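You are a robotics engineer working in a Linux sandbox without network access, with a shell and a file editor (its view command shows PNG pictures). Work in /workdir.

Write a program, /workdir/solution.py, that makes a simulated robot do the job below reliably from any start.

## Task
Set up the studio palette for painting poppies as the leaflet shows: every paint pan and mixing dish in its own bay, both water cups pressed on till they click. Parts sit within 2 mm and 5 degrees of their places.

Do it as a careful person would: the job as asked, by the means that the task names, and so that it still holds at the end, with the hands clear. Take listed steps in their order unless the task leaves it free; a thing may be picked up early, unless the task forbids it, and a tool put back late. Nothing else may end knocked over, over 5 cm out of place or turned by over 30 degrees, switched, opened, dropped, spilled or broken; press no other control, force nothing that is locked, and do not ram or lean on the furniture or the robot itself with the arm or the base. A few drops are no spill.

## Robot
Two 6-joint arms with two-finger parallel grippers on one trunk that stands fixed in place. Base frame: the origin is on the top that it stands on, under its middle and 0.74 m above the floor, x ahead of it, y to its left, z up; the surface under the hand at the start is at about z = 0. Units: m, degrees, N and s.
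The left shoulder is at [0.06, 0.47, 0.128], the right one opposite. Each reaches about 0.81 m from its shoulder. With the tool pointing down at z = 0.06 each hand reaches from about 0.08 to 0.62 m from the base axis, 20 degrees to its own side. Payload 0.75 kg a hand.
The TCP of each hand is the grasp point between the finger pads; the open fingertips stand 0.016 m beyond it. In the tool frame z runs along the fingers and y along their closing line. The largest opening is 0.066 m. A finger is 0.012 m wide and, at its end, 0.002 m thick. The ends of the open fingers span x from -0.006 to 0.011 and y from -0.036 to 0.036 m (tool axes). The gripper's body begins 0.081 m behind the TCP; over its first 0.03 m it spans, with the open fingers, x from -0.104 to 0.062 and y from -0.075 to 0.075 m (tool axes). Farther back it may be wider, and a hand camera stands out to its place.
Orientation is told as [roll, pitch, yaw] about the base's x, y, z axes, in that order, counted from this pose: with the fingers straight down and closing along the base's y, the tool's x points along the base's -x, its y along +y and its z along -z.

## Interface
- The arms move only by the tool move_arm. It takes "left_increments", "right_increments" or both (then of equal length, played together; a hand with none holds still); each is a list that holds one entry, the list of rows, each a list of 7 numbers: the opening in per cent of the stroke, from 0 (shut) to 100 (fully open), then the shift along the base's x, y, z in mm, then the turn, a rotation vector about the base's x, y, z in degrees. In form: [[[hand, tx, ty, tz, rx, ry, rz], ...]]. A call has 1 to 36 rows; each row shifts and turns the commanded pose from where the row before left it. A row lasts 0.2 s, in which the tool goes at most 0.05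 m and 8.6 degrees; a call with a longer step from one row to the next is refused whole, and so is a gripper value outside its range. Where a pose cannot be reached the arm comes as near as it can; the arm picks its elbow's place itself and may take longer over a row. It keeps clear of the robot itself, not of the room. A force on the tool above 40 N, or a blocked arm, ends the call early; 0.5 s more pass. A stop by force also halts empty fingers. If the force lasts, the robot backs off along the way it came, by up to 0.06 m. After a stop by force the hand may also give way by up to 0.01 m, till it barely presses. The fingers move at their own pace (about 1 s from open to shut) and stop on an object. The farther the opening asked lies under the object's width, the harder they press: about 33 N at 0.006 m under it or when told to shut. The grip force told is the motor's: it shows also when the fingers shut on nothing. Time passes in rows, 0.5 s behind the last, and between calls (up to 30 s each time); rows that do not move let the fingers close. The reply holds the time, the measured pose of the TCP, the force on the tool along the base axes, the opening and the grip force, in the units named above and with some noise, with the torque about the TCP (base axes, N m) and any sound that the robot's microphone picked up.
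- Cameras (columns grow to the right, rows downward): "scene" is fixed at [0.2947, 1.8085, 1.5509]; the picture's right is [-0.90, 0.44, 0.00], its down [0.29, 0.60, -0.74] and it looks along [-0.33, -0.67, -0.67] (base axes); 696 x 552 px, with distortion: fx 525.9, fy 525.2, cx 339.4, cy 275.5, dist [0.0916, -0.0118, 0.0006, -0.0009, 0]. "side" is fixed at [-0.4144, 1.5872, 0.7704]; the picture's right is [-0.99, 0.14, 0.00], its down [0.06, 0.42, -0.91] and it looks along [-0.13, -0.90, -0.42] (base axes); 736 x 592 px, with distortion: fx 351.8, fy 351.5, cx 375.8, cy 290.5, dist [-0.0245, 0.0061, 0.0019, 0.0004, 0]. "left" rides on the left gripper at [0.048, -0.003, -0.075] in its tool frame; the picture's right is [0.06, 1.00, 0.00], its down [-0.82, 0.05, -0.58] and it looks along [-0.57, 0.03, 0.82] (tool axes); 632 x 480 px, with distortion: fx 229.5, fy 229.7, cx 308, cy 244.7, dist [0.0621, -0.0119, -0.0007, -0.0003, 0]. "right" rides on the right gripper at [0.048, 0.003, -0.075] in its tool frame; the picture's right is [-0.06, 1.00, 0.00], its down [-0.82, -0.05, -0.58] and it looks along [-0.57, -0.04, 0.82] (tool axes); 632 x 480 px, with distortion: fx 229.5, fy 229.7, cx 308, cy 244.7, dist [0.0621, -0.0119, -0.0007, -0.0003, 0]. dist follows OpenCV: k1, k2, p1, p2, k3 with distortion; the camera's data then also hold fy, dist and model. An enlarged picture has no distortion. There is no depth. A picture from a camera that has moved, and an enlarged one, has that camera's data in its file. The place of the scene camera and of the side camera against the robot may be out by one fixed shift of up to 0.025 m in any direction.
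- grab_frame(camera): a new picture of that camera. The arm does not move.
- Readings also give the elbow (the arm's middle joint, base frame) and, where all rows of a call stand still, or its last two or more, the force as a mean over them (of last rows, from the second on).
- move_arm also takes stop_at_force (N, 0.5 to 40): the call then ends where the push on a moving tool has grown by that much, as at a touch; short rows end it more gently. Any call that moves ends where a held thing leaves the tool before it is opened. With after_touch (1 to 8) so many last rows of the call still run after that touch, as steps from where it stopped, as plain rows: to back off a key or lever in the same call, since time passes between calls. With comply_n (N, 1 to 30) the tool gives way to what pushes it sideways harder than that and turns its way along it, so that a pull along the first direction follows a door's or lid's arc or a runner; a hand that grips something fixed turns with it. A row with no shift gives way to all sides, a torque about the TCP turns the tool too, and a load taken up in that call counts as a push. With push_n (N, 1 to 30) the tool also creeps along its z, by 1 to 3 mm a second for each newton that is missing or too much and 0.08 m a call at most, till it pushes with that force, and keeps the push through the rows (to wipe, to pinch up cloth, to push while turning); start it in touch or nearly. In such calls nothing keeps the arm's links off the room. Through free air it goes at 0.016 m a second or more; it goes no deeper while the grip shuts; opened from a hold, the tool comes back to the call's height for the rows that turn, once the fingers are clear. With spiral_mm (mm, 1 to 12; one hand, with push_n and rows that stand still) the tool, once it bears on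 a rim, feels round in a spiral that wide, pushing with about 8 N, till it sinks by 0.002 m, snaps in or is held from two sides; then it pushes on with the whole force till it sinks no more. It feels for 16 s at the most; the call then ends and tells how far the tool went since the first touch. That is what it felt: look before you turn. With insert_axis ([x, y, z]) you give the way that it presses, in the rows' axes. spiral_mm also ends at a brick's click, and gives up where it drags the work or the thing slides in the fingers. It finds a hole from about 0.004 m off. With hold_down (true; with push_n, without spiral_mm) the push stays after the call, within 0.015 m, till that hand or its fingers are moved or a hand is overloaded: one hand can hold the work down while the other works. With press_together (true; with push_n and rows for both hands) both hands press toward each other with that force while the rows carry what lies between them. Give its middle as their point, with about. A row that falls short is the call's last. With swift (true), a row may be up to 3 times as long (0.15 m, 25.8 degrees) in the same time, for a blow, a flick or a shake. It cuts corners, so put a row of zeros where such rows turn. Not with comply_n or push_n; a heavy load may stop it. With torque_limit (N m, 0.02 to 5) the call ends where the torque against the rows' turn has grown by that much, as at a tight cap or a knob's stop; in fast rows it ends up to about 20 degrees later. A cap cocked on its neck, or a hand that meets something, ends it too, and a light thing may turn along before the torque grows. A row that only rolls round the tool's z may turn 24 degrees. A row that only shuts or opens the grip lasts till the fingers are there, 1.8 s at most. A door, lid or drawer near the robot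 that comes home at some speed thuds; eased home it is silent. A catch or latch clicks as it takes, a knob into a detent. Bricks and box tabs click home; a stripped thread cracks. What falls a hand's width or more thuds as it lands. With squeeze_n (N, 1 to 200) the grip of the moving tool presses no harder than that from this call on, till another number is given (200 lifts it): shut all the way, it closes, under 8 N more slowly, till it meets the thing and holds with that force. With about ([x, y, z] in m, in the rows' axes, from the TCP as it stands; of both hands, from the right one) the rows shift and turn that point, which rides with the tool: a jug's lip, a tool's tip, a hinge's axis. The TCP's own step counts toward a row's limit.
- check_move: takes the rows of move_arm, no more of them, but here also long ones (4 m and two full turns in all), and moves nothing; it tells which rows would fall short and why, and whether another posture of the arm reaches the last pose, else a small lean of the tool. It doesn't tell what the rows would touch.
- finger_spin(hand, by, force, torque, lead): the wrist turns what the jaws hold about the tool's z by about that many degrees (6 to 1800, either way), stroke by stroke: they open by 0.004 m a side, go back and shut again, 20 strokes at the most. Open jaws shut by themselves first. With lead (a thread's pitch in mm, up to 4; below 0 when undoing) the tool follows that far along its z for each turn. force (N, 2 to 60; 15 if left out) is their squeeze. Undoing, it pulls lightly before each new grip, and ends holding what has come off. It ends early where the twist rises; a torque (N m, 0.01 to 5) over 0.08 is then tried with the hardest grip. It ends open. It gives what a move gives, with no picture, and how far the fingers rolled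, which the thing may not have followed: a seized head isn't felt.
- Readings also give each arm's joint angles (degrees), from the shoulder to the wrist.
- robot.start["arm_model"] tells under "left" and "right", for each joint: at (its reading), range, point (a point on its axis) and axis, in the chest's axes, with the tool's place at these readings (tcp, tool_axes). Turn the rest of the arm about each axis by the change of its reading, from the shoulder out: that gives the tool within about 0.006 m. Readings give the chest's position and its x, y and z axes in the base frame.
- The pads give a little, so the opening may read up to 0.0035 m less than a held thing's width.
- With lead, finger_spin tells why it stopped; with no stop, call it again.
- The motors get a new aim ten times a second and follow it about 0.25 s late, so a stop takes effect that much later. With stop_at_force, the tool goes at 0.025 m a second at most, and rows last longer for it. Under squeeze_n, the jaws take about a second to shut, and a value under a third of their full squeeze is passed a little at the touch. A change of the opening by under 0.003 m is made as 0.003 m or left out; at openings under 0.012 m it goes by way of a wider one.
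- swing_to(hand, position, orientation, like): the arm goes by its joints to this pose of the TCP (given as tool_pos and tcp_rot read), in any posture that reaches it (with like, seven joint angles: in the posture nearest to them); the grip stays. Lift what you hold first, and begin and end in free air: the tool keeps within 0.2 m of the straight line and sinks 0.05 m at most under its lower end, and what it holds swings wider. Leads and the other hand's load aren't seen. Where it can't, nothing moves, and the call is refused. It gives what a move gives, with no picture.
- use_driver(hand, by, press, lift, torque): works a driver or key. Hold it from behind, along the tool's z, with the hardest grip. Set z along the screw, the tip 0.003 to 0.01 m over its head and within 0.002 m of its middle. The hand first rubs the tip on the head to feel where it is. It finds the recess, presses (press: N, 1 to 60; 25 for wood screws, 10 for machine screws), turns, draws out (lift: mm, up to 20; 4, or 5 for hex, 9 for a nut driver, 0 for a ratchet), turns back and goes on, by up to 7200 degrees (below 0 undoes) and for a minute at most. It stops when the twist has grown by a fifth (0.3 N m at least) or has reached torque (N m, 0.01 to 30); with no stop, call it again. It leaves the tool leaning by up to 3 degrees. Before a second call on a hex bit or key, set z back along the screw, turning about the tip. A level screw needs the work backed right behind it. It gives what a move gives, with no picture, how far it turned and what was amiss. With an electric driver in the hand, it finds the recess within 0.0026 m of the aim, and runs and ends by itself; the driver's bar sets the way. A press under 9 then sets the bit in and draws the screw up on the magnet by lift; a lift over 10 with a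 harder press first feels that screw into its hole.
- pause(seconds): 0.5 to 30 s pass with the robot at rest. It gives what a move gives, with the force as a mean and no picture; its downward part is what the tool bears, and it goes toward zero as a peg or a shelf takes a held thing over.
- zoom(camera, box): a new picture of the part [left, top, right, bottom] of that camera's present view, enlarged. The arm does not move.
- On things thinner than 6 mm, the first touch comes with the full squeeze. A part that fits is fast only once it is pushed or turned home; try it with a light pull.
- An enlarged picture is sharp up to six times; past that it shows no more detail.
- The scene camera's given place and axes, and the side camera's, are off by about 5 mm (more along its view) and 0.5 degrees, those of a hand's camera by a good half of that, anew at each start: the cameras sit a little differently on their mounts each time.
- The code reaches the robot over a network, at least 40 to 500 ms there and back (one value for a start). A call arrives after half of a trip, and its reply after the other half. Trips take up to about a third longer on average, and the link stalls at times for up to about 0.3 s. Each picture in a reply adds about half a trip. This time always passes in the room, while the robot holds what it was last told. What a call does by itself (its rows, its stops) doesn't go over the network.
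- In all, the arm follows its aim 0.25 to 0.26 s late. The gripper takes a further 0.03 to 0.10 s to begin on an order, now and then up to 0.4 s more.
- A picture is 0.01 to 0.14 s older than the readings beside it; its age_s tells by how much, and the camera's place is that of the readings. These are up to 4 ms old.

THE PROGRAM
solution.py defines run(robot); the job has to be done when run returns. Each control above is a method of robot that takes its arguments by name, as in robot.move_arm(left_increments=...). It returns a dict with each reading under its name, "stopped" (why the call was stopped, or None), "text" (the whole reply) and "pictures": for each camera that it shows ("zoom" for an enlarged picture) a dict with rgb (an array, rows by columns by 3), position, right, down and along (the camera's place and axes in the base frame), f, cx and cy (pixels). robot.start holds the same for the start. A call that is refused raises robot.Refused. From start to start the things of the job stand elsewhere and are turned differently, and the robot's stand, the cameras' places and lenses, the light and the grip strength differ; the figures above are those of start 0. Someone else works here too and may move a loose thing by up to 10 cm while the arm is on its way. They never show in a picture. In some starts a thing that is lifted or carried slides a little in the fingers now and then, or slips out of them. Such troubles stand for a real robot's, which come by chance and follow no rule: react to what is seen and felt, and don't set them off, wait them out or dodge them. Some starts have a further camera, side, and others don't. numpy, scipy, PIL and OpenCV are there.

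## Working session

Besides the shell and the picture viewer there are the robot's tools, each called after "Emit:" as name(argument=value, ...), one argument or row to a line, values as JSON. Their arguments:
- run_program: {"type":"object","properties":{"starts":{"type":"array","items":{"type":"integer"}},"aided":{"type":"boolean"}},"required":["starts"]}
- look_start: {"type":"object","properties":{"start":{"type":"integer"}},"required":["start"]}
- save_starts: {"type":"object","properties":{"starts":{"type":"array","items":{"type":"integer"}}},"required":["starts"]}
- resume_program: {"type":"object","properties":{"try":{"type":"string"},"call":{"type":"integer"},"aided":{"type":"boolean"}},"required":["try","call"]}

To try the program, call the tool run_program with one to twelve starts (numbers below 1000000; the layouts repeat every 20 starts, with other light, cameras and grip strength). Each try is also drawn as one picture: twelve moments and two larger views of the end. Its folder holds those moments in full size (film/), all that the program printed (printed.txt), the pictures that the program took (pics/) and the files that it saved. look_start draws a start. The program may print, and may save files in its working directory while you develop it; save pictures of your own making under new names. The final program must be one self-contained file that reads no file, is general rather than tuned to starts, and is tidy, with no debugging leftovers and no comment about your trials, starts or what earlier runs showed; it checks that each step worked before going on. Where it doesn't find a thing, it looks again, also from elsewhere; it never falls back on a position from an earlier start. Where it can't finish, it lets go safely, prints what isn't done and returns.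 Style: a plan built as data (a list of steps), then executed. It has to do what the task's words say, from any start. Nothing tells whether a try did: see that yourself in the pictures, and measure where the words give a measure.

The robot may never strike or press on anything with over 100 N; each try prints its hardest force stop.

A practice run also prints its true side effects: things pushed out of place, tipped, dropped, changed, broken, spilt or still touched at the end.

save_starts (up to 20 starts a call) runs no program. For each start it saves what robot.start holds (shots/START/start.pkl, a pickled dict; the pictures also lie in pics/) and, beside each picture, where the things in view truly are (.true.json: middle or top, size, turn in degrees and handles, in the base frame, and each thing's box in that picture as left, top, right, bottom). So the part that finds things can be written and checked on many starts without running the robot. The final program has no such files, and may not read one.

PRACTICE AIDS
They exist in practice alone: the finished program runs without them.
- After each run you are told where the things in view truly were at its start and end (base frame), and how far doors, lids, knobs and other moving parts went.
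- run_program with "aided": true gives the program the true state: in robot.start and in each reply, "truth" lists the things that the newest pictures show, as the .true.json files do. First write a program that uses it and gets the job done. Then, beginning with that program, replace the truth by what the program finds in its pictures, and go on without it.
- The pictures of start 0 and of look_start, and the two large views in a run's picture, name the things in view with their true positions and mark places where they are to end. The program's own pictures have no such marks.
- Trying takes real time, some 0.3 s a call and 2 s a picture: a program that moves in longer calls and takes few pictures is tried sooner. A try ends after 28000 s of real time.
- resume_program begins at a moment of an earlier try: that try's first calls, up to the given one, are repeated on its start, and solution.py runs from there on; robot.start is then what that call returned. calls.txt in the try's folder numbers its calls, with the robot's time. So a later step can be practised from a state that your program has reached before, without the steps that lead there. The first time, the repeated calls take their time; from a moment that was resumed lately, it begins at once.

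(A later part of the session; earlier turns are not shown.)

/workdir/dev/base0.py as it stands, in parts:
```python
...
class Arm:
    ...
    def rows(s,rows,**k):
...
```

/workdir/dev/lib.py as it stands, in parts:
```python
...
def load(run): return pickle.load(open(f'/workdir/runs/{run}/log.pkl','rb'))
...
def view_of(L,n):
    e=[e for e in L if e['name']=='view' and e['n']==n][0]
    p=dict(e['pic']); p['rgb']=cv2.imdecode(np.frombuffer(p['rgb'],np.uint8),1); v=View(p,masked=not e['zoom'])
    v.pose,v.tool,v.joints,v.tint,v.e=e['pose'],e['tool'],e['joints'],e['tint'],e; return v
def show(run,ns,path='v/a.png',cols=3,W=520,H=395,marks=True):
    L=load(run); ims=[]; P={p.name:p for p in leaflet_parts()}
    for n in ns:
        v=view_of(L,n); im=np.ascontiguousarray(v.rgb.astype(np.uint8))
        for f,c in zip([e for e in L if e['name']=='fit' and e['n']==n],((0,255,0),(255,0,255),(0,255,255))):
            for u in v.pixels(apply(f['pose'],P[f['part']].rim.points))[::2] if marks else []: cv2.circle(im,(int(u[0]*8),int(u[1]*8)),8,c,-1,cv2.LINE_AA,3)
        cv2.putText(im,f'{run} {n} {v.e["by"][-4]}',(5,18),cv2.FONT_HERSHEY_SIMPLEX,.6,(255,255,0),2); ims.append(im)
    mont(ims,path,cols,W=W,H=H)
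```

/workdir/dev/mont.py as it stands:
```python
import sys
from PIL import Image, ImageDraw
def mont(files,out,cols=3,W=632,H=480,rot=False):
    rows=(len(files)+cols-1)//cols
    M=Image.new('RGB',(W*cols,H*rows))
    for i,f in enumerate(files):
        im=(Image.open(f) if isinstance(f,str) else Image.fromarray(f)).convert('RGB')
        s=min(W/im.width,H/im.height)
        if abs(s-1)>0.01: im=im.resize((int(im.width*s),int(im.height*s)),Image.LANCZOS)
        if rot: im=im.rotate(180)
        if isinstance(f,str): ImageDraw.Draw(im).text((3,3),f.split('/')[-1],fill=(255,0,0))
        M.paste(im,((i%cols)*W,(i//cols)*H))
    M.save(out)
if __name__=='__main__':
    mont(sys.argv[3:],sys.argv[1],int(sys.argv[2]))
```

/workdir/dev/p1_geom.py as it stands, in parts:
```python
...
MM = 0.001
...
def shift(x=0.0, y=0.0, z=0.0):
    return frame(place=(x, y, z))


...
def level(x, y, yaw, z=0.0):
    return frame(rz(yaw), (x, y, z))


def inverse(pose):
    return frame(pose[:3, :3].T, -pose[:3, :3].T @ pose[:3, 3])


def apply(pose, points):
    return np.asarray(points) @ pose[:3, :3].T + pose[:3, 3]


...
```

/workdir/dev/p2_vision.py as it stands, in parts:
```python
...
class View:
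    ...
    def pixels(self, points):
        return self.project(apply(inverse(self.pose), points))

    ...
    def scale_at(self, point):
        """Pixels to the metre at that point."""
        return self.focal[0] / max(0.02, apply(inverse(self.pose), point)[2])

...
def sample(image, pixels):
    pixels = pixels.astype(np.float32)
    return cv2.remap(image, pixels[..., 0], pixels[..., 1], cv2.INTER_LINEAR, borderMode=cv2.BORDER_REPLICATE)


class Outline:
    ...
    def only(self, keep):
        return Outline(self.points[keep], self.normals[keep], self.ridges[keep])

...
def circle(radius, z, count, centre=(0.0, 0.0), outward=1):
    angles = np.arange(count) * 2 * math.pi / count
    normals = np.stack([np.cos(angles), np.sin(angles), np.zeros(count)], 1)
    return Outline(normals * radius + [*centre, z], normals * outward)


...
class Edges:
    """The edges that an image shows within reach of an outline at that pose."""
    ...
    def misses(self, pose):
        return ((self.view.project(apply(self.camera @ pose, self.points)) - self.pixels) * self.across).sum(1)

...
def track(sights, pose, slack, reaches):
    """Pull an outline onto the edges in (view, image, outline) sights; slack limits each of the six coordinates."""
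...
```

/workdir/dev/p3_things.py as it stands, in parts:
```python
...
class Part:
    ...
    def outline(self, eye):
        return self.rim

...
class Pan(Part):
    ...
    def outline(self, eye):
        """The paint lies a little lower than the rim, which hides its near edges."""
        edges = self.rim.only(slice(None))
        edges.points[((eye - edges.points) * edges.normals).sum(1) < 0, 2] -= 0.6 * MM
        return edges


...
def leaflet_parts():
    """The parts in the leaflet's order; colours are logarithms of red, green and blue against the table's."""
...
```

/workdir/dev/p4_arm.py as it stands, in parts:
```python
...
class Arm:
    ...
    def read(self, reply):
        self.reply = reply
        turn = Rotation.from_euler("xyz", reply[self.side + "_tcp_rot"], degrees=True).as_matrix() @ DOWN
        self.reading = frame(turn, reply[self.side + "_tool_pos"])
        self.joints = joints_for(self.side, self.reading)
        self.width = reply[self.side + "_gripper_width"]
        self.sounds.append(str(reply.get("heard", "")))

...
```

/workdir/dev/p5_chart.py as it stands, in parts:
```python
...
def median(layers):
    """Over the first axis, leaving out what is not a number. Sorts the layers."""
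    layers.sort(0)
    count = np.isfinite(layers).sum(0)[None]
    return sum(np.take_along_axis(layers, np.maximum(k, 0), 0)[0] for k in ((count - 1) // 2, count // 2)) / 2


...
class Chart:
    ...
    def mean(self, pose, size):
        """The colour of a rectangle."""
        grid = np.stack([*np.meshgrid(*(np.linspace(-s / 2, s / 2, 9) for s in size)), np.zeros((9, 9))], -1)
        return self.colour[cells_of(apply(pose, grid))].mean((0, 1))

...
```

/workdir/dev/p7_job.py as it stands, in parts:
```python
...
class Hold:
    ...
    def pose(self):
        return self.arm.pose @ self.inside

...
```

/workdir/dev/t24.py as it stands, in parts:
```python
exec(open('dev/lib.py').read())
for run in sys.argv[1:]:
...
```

```bash
cd /workdir; sed -n '/grip first/,$p' runs/018_start8/trace.txt | grep -v "settle True" | head -34 | cut -c1-130; echo ...; sed -n '/grip first/,$p' runs/018_start10/trace.txt | grep -v "settle True" | head -60 | cut -c1-130; echo ...; sed -n '/grip first/,$p' runs/018_start3/trace.txt | grep -v "settle True" | head -30 | cut -c1-130
```

```text
 321 grip first water cup right 10 42.00 True [218.0 72.0 0.0 0.0 0.0 60.0]
 323    fit first water cup 78 0.72 [0.2 1.1 0.4 0.0 0.0 -1.2]
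 327    fit first water cup 57 0.84 [0.7 0.3 0.2 0.1 -0.1 -1.5]
 327    fit first water cup 55 0.91 [-0.8 0.1 0.6 0.1 -0.0 0.0]
 327   held [0.4 1.2 2.5 0.2 -0.0 0.1] w 40.70
 330    fit first water cup 57 0.84 [0.1 0.2 -0.1 0.1 -0.0 0.0]
 330    fit first water cup 57 0.93 [1.0 0.3 0.5 0.2 -5.9 -0.0]
 331    palette 266 0.88 [-0.1 0.5 0.5 -0.1 0.0 -0.0]
 332    bring [-0.7 -0.6 -0.6] [0.0 0.0 -0.1] z 9.43 F [1.9 1.4 4.5]
 335    bring [2.8 -1.2 6.5] [-0.3 -0.7 0.0] z 6.45 F [5.3 4.2 12.5]
 336    bring [-0.3 0.6 -0.7] [0.2 0.1 0.1] z 9.34 F [-4.3 -5.3 -4.8]
 337    bring [-0.3 0.5 2.5] [0.3 0.1 -0.1] z 2.45 F [0.0 -0.2 8.1]
 338    load 10 [-0.6 -1.0 -2.1] F [4.0 2.5 16.2] w 40.70
 339    load 15 [-0.5 -1.4 -2.2] F [-9.1 -8.1 13.7] w 40.70
 340    load 20 [-0.6 -1.4 -2.1] F [-0.6 -0.4 10.3] w 40.70
 341    load 25 [-0.6 -1.6 -2.3] F [-8.0 -7.1 14.7] w 40.70
 342    load 30 [-1.1 -2.8 -5.7] F [9.1 6.8 21.1] w 40.30
 343    load 35 [-0.7 -3.2 -6.5] F [-2.5 -1.9 21.6] w 40.00
 344 TROUBLE the first water cup does not click
 347    fit first water cup 63 0.65 [0.7 0.0 5.4 0.0 -0.0 0.0]
 347    fit first water cup 64 0.89 [2.8 0.2 7.1 -0.1 -13.4 -0.0]
 347   SLID first water cup [2.8 0.2 7.1 -0.1 -13.4 -0.0] w 40.00
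 348    palette 232 0.91 [0.2 -0.2 0.6 -0.1 0.0 0.0]
 349    bring [-0.5 -0.7 0.5] [-0.0 -0.1 -0.2] z 10.50 F [-11.7 -13.2 -1.7]
 351    bring [1.2 0.9 5.2] [-0.1 0.0 0.1] z 5.19 F [5.5 6.1 15.1]
 352    bring [-0.0 -0.1 -0.8] [0.0 0.1 0.3] z 9.20 F [-10.9 -13.1 -1.6]
 353    bring [1.2 0.0 7.1] [-0.1 -0.3 0.0] z 7.13 F [0.9 3.3 13.6]
 354    bring [2.5 1.8 -2.1] [0.0 -0.0 0.3] z 7.91 F [11.2 14.2 -5.8]
 359    bring [3.7 1.6 6.0] [-0.3 -0.4 0.2] z 6.03 F [3.8 4.2 12.6]
 360    bring [1.1 0.1 -0.1] [-0.0 0.0 -0.1] z 9.90 F [2.3 2.1 -6.8]
 362    bring [1.1 -0.3 5.6] [-0.2 -0.2 0.3] z 5.61 F [0.0 0.4 11.6]
 363    bring [1.1 1.7 -1.6] [0.2 -0.0 0.5] z 8.43 F [-5.4 -4.4 0.9]
 368    bring [3.5 -0.5 8.0] [-0.6 -0.7 0.4] z 8.03 F [6.0 5.9 15.6]
 369    bring [-0.2 0.7 -1.2] [0.1 0.2 -0.0] z 8.79 F [5.5 6.3 -3.4]
...
 343 grip first water cup left 0 42.00 True [484.0 242.0 0.0 0.0 0.0 135.0]
 346    fit first water cup 76 0.80 [0.7 1.9 -0.3 -0.0 -0.3 -0.2]
 350    fit first water cup 69 0.75 [-1.2 0.6 0.1 0.0 -0.0 0.9]
 350    fit first water cup 68 0.72 [-0.4 0.0 0.5 0.0 -0.0 0.0]
 350   held [-2.3 0.9 1.0 0.2 0.0 -0.2] w 40.00
 353    fit first water cup 76 0.68 [-0.3 -0.0 -2.9 -0.1 0.0 -0.0]
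 353    fit first water cup 78 0.81 [2.1 0.0 -3.0 -0.0 -5.6 0.0]
 353   SLID first water cup [-0.3 -0.0 -2.9 -0.1 0.0 -0.0] w 39.80
 354    bring [0.1 -0.3 0.8] [-0.1 -0.1 -0.2] z -4.22 F [0.5 -2.6 3.7]
 355    bring [-0.3 -0.9 1.3] [-0.2 0.3 -0.0] z -11.73 F [0.9 -5.8 9.5]
 357 grip first water cup right 0 42.00 True [129.7 -0.9 0.0 0.0 0.0 -0.0]
 360    fit first water cup 76 0.72 [1.5 0.4 -0.3 -0.0 -0.2 4.3]
 364    fit first water cup 77 0.68 [0.7 -0.6 -0.5 -0.0 -0.0 -3.0]
 364    fit first water cup 76 0.68 [1.2 -0.1 -2.0 0.0 0.0 -0.0]
 364   held [-0.2 -0.4 0.8 -0.0 0.1 -0.0] w 39.80
 367    fit first water cup 77 0.70 [0.1 -0.0 -5.4 0.0 -0.0 0.0]
 367    fit first water cup 77 0.90 [-0.1 0.1 -2.4 -0.2 -6.2 0.0]
 367   SLID first water cup [0.1 -0.0 -5.4 0.0 -0.0 0.0] w 39.80
 368    palette 143 0.83 [-0.4 0.3 0.3 0.2 -0.0 0.1]
 369    bring [-0.8 0.6 2.1] [0.1 0.3 0.2] z 12.10 F [1.9 1.8 4.1]
 371    bring [0.3 -0.4 1.3] [-0.1 -0.0 0.3] z 1.33 F [-0.5 0.9 4.6]
 372    load 10 [0.4 0.4 -0.5] F [6.8 5.0 18.2] w 39.80
 373 heard snap
 373    load 15 [0.3 0.6 -1.4] F [-4.1 -3.6 17.0] w 39.80
 377    palette 170 0.87 [-0.0 -0.0 0.5 0.2 0.0 0.0]
 378    fit first water cup 75 0.79 [0.6 -0.0 -0.0 0.0 -0.0 -1.3]
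 378 grip second water cup right 0 42.00 True [376.0 -232.0 0.0 0.0 0.0 60.0]
 380    fit second water cup 76 0.78 [1.1 -1.8 -0.4 -0.1 -0.3 2.7]
 384    fit second water cup 76 0.70 [0.8 0.2 -0.5 -0.0 -0.0 -2.5]
 384    fit second water cup 76 0.71 [0.9 0.0 -1.4 -0.0 0.0 0.0]
 384   held [1.4 -0.7 0.4 -0.2 0.0 -0.0] w 40.70
 387    fit second water cup 76 0.55 [0.0 0.1 0.2 -0.0 -0.0 -0.0]
 387    fit second water cup 76 0.71 [-0.1 0.1 3.1 -0.1 -7.0 -0.0]
 388    palette 143 0.95 [0.2 -0.2 -0.2 0.2 -0.0 -0.1]
 389    bring [0.3 0.1 0.9] [-0.0 0.0 -0.0] z 10.92 F [0.8 1.8 4.8]
 390    bring [0.7 0.1 0.8] [0.1 -0.1 -0.0] z 0.79 F [2.8 2.8 5.4]
 391 heard snap
 391    load 10 [0.5 0.3 -1.4] F [2.7 3.9 17.2] w 40.70
 395    palette 213 0.96 [0.1 0.0 0.5 0.1 0.0 -0.0]
 396    fit second water cup 76 0.62 [0.2 1.0 -0.2 0.3 -0.1 2.2]
 397 END seated 14 pics 134 t 848.60 real 587.94 MB 474 cpu 69.72
...
 410 grip first water cup right 0 42.00 True [356.0 -198.0 0.0 0.0 0.0 15.0]
 412    fit first water cup 76 0.76 [0.3 0.9 -0.3 0.0 -0.3 -0.3]
 417    fit first water cup 77 0.70 [1.0 -0.3 -0.4 -0.0 -0.0 -0.1]
 417    fit first water cup 76 0.71 [0.3 -0.0 -0.5 -0.0 -0.0 0.0]
 417   held [2.5 -0.9 1.9 0.0 0.1 -0.3] w 40.30
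 420    fit first water cup 76 0.68 [0.1 -0.1 -0.2 -0.0 -0.0 0.0]
 420    fit first water cup 76 0.84 [-0.3 -0.0 4.3 -0.0 -8.9 -0.0]
 421    palette 298 0.89 [-0.3 0.1 0.1 0.0 0.0 -0.1]
 422    bring [-0.7 1.4 1.5] [0.5 -0.1 -0.0] z 11.47 F [0.9 1.9 5.2]
 425    bring [0.7 2.1 5.2] [0.4 0.1 -0.1] z 5.25 F [0.8 2.2 17.4]
 426    bring [-0.2 -0.2 -1.5] [-0.1 0.0 0.0] z 8.46 F [0.0 1.0 -8.4]
 428    bring [0.5 1.0 4.5] [0.2 0.0 0.1] z 4.47 F [0.0 -1.7 13.7]
 429    bring [0.6 -0.6 0.2] [0.0 0.0 -0.5] z 10.16 F [0.8 3.5 -6.8]
 432    bring [-0.4 1.0 4.8] [0.4 -0.1 0.1] z 4.76 F [0.8 2.5 15.5]
 433    bring [-1.5 -2.0 -1.3] [-0.4 0.1 0.2] z 8.73 F [-0.1 -0.8 -7.1]
 435    bring [1.4 0.7 5.0] [0.4 0.0 -0.2] z 4.96 F [0.4 1.0 16.0]
 436    bring [1.4 0.3 0.5] [-0.1 0.0 -0.4] z 10.47 F [1.1 10.5 -4.9]
 438    bring [0.1 0.3 4.3] [0.4 -0.1 0.1] z 4.28 F [0.2 -1.0 14.5]
 439    bring [0.3 0.4 -1.2] [-0.1 0.1 0.2] z 8.84 F [-2.5 -11.1 0.1]
 440    bring [0.1 1.5 4.5] [0.3 0.0 0.0] z 4.45 F [0.2 -0.2 14.1]
 441    bring [1.9 2.3 0.8] [0.2 0.0 -0.0] z 10.76 F [2.8 11.2 -4.7]
 443    bring [-0.3 -0.1 4.6] [0.1 0.0 -0.1] z 4.56 F [-0.2 -3.2 15.3]
 444    bring [0.2 -0.1 0.5] [0.1 -0.1 -0.1] z 10.49 F [0.6 1.7 -7.8]
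 445    bring [0.2 1.4 -0.2] [0.3 -0.1 0.1] z -0.22 F [-1.3 0.6 5.1]
 446    load 10 [0.1 0.1 -0.8] F [-1.0 0.8 17.4] w 39.80
 447    load 15 [0.1 0.2 -0.9] F [-1.3 -6.9 14.6] w 39.80
 448    load 20 [0.1 -0.3 -0.9] F [1.5 7.8 15.5] w 39.80
 449    load 25 [-0.1 -0.4 -1.0] F [0.0 -7.3 16.2] w 39.80
 450 heard snap
 450    load 30 [0.1 0.2 -1.7] F [0.4 -0.1 17.6] w 39.80
```

```bash
cd /workdir; grep -l spiral dev/*.py; cat > dev/t25.py <<'E'
exec(open('dev/lib.py').read())
cup=leaflet_parts()[-1]; ims=[]
for run,ns in (('018_start3',(417,420)),('018_start10',(384,387)),('018_start6',(373,387)),('018_start8',(330,347))):
    L=load(run)
    for n in ns:
        v=view_of(L,n); im=v.rgb.copy(); f=[e for e in L if e['name']=='fit' and e['n']==n][0]
        for u in v.pixels(apply(f['pose'],cup.outline(apply(inverse(f['pose']),v.pose[:3,3])).points))[::2]: cv2.circle(im,(int(u[0]*8),int(u[1]*8)),9,(255,0,0),-1,cv2.LINE_AA,3)
        cv2.putText(im,f'{run} {n}',(85,18),cv2.FONT_HERSHEY_SIMPLEX,.6,(255,255,0),2); ims.append(im[:,80:-80])
L=load('018_start3'); ns=[e['n'] for e in L if e['name']=='view' and e['zoom'] and e['n']>455][:4]
for n in ns: ims.append(view_of(L,n).rgb[:,80:-80])
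mont(ims,'v/a.png',4,W=400,H=405)
E
python3 dev/t25.py; sed -n '/grip second/,$p' runs/018_start3/trace.txt | grep -v "settle True" | head -12 | cut -c1-130
```

```text
dev/e5.py
 455 grip second water cup right -12 42.00 True [414.0 -100.0 0.0 0.0 0.0 150.0]
 457    fit second water cup 67 0.76 [1.2 2.7 0.1 0.0 -0.2 12.1]
 462    fit second water cup 73 0.05 [12.0 -2.3 0.2 -0.0 0.0 0.2]
 462 TROUBLE the second water cup is not seen between the fingers
 476    MISS left [-3.6 -0.4 -2.3] [-0.3 -0.3 1.0 0.0 -0.3 0.1]
 477 found 1 of 1 in 5 []
 477 grip second water cup right -12 42.00 True [414.0 -102.0 0.0 0.0 0.0 150.0]
 480    fit second water cup 67 0.42 [1.2 1.5 0.0 0.0 0.0 -1.1]
 480 TROUBLE the second water cup is not where it was
 493 found 1 of 1 in 5 []
 493 grip second water cup right -12 42.00 True [416.0 -102.0 0.0 0.0 0.0 135.0]
 496    fit second water cup 76 0.42 [2.3 3.0 0.1 0.0 -0.0 -22.1]
```

View /workdir/v/a.png

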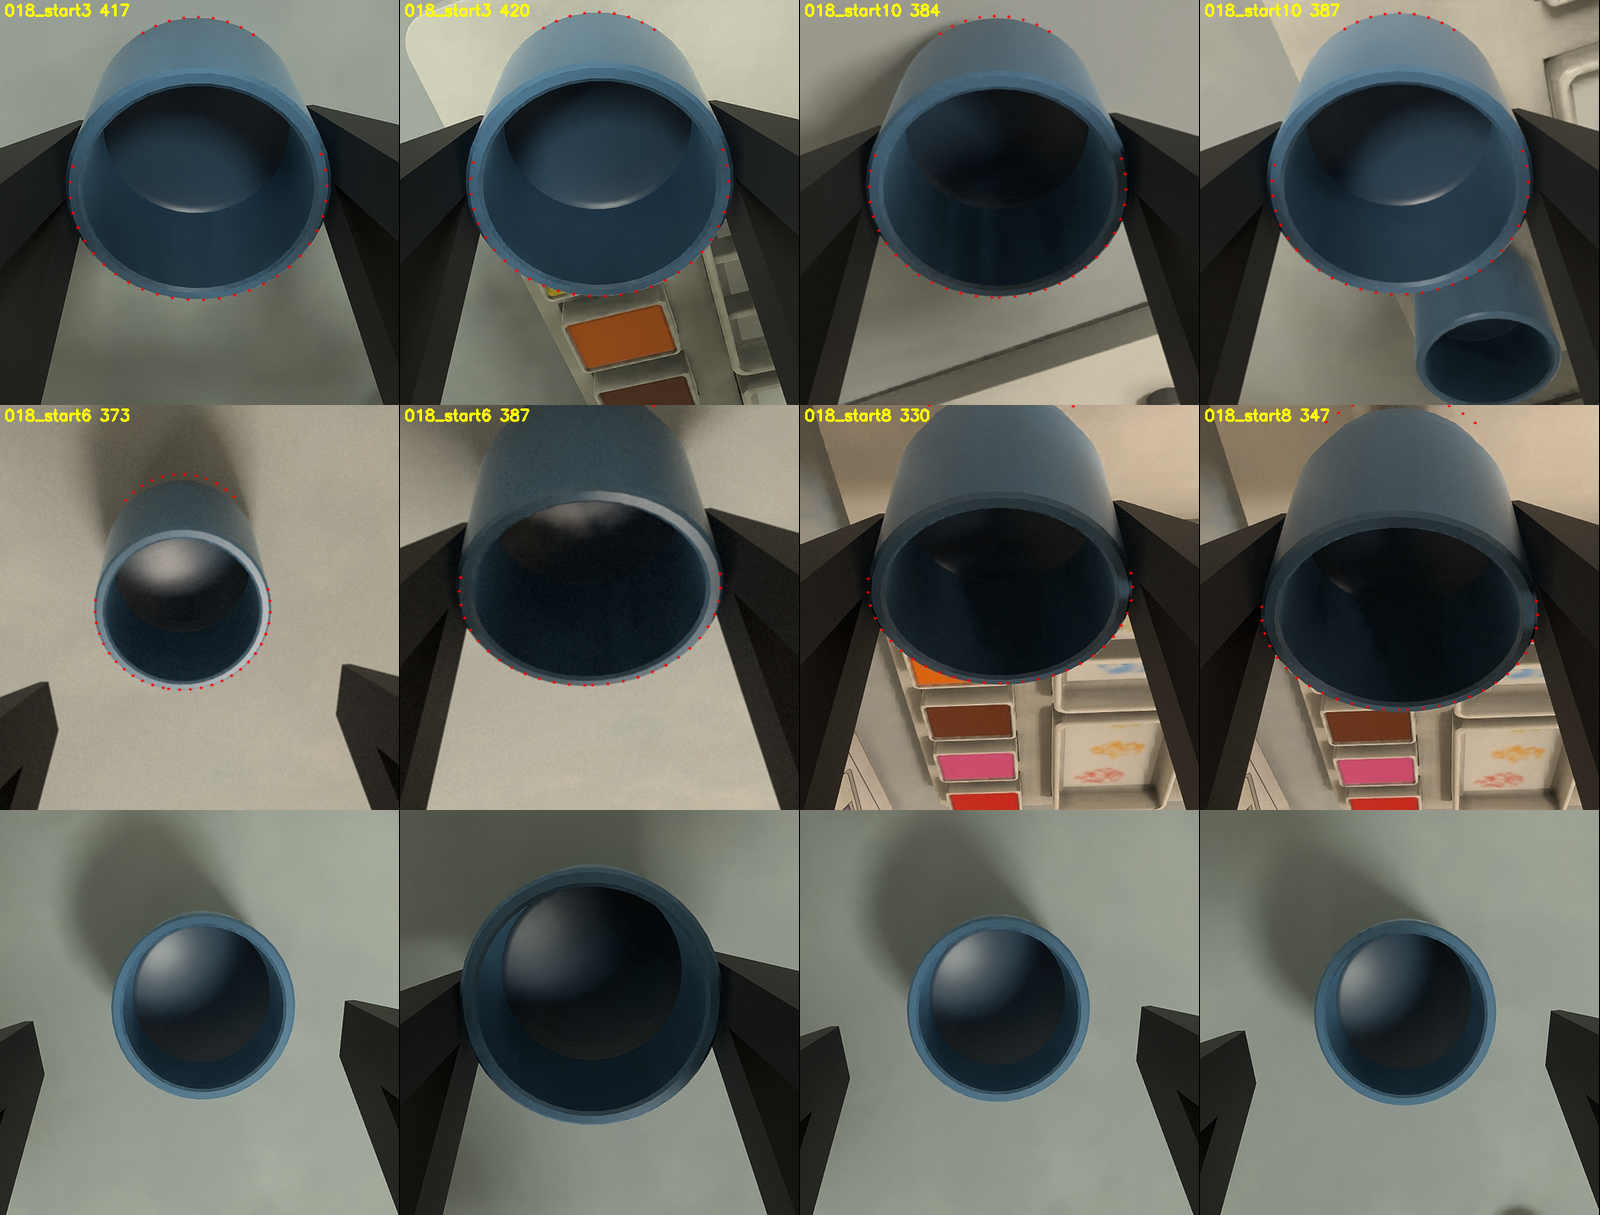

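```bash
cd /workdir; cat > dev/cups.py <<'E'
exec(open('/workdir/dev/lib.py').read())
def cupviews():
    out=[]
    for run in ('018_start3','018_start10','018_start6','018_start8','017_start3'):
        L=load(run); fits={}
        for e in L:
            if e['name']=='fit' and 'cup' in e['part']: fits.setdefault(e['n'],e)
        for n,f in fits.items():
            v=view_of(L,n); by=v.e['by']; kind='check' if 'check' in by else 'hold' if '__init__' in by else 'inspect' if 'inspect' in by else 'hover'
            if kind!='check': g=f['guesses'][0]; out.append((run,n,kind,v,level(g[0,3],g[1,3],0,round(g[2,3]/.013)*.013)))
    return out
E
cat > dev/t26.py <<'E'
exec(open('dev/cups.py').read())
C=cupviews(); print(len(C))
def toward(eye,o): return ((eye-o.points)*o.normals).sum(1)/np.linalg.norm(eye[:2])
def sights(v,g,P):
    eye=apply(inverse(g),v.pose[:3,3]); c=v.colour
    top,foot,inner=circle(P[0],P[1],90),circle(P[2],P[3],90),circle(P[4],P[5],90); t=toward(eye,top)
    return [(v,c[...,0].copy(),top.only(t<0)),(v,c[...,0].copy(),foot.only(t>.05)),(v,c[...,2].copy(),inner.only(t>-0.2)),(v,c[...,2].copy(),inner.only(t<=-0.2))]
P=np.array([21,37.2,20.5,.5,18.7,37.5])*MM; rows=[]
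for run,n,kind,v,g in C:
    best=None
    for dx,dy in itertools.product((-3,0,3),repeat=2):
        S=sights(v,g@shift(dx*MM,dy*MM),P); f=track([S[0],S[2]],g@shift(dx*MM,dy*MM),[.02,.02,.3*MM,1e-4,1e-4,1e-4],[2*MM,MM,.6*MM])
        if best is None or f.share>best.share: best=f
    f=best; S=sights(v,f.pose,P); o=[]
    for s in S:
        e=Edges(*s,f.pose,1.2*MM)
        if len(e.points)<12: o.append('      -      '); continue
        m=-e.misses(f.pose)[e.strong]/v.scale_at(f.pose[:3,3])/MM; o.append(f'{np.median(m):5.2f}~{np.median(abs(m-np.median(m))):.2f}/{e.strong.mean():.1f}')
    eye=apply(inverse(f.pose),v.pose[:3,3]); print(run,n,f'{kind:7s} obl {math.degrees(math.atan2(np.linalg.norm(eye[:2]),eye[2]-.038)):3.0f} {f.share:.2f} dz {(f.pose-g)[2,3]/MM:4.1f}',*o)
    if kind=='hold' and len(rows)<6:
        a=math.atan2(eye[1],eye[0])+np.linspace(-math.pi,math.pi,720); strips=[]
        for r0,z,lo,hi in ((0,.038,.017,.0225),(0,0,.017,.0225)):
            r=np.linspace(hi,lo,67)[:,None]; pts=np.stack([r*np.cos(a),r*np.sin(a),z+0*r*a],-1); im=sample(v.rgb,v.pixels(apply(f.pose,pts))); im=(255*(im/255)**.6).astype(np.uint8)
            for k in (18,30,42,54): im[k,::12]=(255,0,0)
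            strips.append(im)
        rows.append(np.hstack(strips))
cv2.imwrite('v/a.png',cv2.resize(np.vstack(rows)[...,::-1],None,fx=1.05,fy=2))
E
python3 dev/t26.py
```

```text
45
018_start3 412 hover   obl  19 0.99 dz  0.8  0.04~0.05/1.0 -0.03~0.23/1.0 -0.02~0.08/1.0 -0.56~0.08/1.0
018_start3 417 hold    obl  31 0.80 dz  1.1  0.05~0.09/1.0 -0.63~0.36/1.0  0.02~0.08/1.0 -0.49~0.04/1.0
018_start3 455 inspect obl  19 0.95 dz  0.1  0.02~0.09/1.0 -0.11~0.12/0.9 -0.03~0.08/1.0 -0.55~0.08/1.0
018_start3 457 hover   obl  10 0.91 dz  0.9  0.08~0.09/1.0 -0.03~0.11/1.0 -0.17~0.14/1.0 -0.44~0.09/1.0
018_start3 462 hold    obl  15 0.63 dz  1.2  0.08~0.15/1.0       -       -0.05~0.40/1.0 -0.42~0.16/1.0
018_start3 480 hover   obl  10 0.88 dz  0.8  0.10~0.11/1.0       -       -0.12~0.09/1.0 -0.45~0.10/1.0
018_start3 496 hover   obl  10 0.88 dz  1.0  0.05~0.06/1.0       -       -0.26~0.31/1.0 -0.47~0.06/1.0
018_start3 512 hover   obl   9 0.94 dz  0.9  0.07~0.06/1.0       -       -0.26~0.04/1.0 -0.44~0.07/1.0
018_start3 528 hover   obl  10 0.87 dz  1.2  0.06~0.08/1.0 -0.28~0.14/1.0 -0.17~0.71/1.0 -0.44~0.08/1.0
018_start3 544 hover   obl  10 0.90 dz  0.7  0.10~0.13/1.0       -       -0.07~0.06/1.0 -0.42~0.12/1.0
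018_start10 346 hover   obl  18 0.86 dz -0.7 -0.01~0.07/1.0 -0.10~0.16/1.0 -0.07~0.06/1.0 -0.50~0.09/1.0
018_start10 350 hold    obl  30 0.72 dz -0.8  0.02~0.14/1.0 -0.52~0.30/1.0 -0.04~0.08/1.0 -0.55~0.10/1.0
018_start10 360 hover   obl  20 0.96 dz -0.5  0.00~0.08/1.0 -0.02~0.23/1.0 -0.06~0.09/1.0 -0.55~0.09/1.0
018_start10 364 hold    obl  32 0.71 dz -0.7  0.02~0.08/1.0 -0.41~0.33/1.0  0.01~0.06/1.0 -0.47~0.06/1.0
018_start10 378 inspect obl  18 0.90 dz  0.2  0.01~0.07/1.0  0.65~0.31/0.8 -0.02~0.05/1.0 -0.50~0.09/1.0
018_start10 380 hover   obl  20 0.92 dz -0.2  0.04~0.12/1.0 -0.07~0.23/1.0 -0.05~0.05/1.0 -0.46~0.07/1.0
018_start10 384 hold    obl  32 0.77 dz  0.4  0.02~0.06/1.0 -0.57~0.39/1.0 -0.01~0.07/1.0 -0.43~0.06/1.0
018_start10 396 inspect obl  20 0.97 dz  0.2  0.04~0.07/1.0 -0.08~0.23/0.7 -0.03~0.07/1.0 -0.55~0.08/1.0
018_start6 348 hover   obl   9 0.97 dz -0.0  0.05~0.10/1.0       -       -0.22~0.02/1.0  0.37~0.24/1.0
018_start6 352 hold    obl  14 0.82 dz  0.5  0.07~0.10/1.0       -       -0.34~0.03/1.0 -0.48~0.10/1.0
018_start6 370 inspect obl   9 0.92 dz  0.3  0.06~0.08/1.0       -       -0.23~0.04/1.0 -0.46~0.07/1.0
018_start6 373 hover   obl  28 0.58 dz -0.4 -0.94~0.29/1.0 -1.22~0.00/0.9 -0.03~0.12/1.0  0.05~0.13/1.0
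018_start6 383 hover   obl  26 0.82 dz  0.6  0.03~0.03/1.0 -0.82~0.28/1.0  0.14~0.45/1.0  0.16~0.08/1.0
018_start6 387 hold    obl  41 0.58 dz  0.2 -0.05~0.28/1.0       -       -0.07~0.26/0.7  0.21~0.68/1.0
018_start6 444 hover   obl  28 0.98 dz -0.0  0.06~0.11/1.0 -0.99~0.22/1.0 -0.06~0.09/1.0 -0.46~0.06/1.0
018_start6 456 hover   obl  28 0.96 dz -0.2  0.06~0.11/1.0 -0.93~0.27/1.0 -0.06~0.09/1.0 -0.47~0.06/1.0
018_start6 460 hold    obl  45 0.80 dz  0.7  0.09~0.11/1.0 -1.00~0.25/1.0 -0.02~0.17/1.0 -0.51~0.05/1.0
018_start8 323 hover   obl  27 0.96 dz -0.6  0.01~0.08/1.0 -0.91~0.29/1.0 -0.04~0.07/1.0 -0.49~0.05/1.0
018_start8 327 hold    obl  44 0.88 dz  0.1  0.06~0.07/1.0 -0.42~0.52/1.0 -0.06~0.15/1.0 -0.51~0.07/1.0
018_start8 404 hover   obl  20 0.95 dz -0.3  0.02~0.07/1.0 -0.13~0.23/1.0 -0.05~0.07/1.0 -0.54~0.08/1.0
018_start8 408 hold    obl  32 0.74 dz -0.2  0.05~0.09/1.0 -0.62~0.34/1.0  0.02~0.06/1.0 -0.49~0.06/1.0
018_start8 439 inspect obl  20 0.88 dz  0.1  0.01~0.06/1.0  0.40~0.28/0.8 -0.02~0.08/1.0 -0.50~0.07/1.0
018_start8 441 hover   obl  18 0.43 dz -0.6 -0.31~0.42/0.8 -0.46~0.64/0.3 -0.12~0.34/1.0  0.44~0.61/0.9
018_start8 445 hold    obl  32 0.70 dz  0.1  0.07~0.18/1.0 -0.67~0.37/1.0  0.01~0.06/1.0 -0.49~0.08/1.0
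018_start8 459 inspect obl  20 0.97 dz -0.1  0.02~0.07/1.0 -0.18~0.17/0.8 -0.03~0.08/1.0 -0.53~0.08/1.0
017_start3 328 hover   obl  18 1.00 dz  1.1  0.05~0.05/1.0  0.02~0.21/1.0 -0.03~0.10/1.0 -0.56~0.07/1.0
017_start3 340 hover   obl  18 0.99 dz  0.9  0.05~0.06/1.0 -0.01~0.21/1.0 -0.03~0.10/1.0 -0.56~0.08/1.0
017_start3 344 hold    obl  30 0.78 dz  1.3  0.09~0.10/1.0 -0.62~0.35/1.0  0.02~0.10/1.0 -0.49~0.04/1.0
017_start3 358 hover   obl  18 1.00 dz  0.8  0.03~0.04/1.0 -0.07~0.21/1.0 -0.03~0.08/1.0 -0.56~0.08/1.0
017_start3 362 hold    obl  31 0.81 dz  1.3  0.06~0.08/1.0 -0.63~0.34/1.0  0.01~0.10/1.0 -0.49~0.03/1.0
017_start3 376 hover   obl  18 0.99 dz  0.9  0.04~0.04/1.0  0.01~0.19/1.0 -0.03~0.08/1.0 -0.55~0.07/1.0
017_start3 383 hold    obl  30 0.74 dz  1.2  0.08~0.12/1.0 -0.52~0.35/1.0  0.01~0.08/1.0 -0.48~0.05/1.0
017_start3 397 hover   obl  18 1.00 dz  1.0  0.04~0.05/1.0 -0.06~0.20/1.0 -0.02~0.08/1.0 -0.54~0.07/1.0
017_start3 409 hover   obl  17 1.00 dz  0.7  0.03~0.05/1.0  0.03~0.17/1.0 -0.04~0.08/1.0 -0.55~0.09/1.0
017_start3 413 hold    obl  30 0.82 dz  1.1  0.08~0.11/1.0 -0.64~0.32/1.0 -0.02~0.10/1.0 -0.48~0.04/1.0
```

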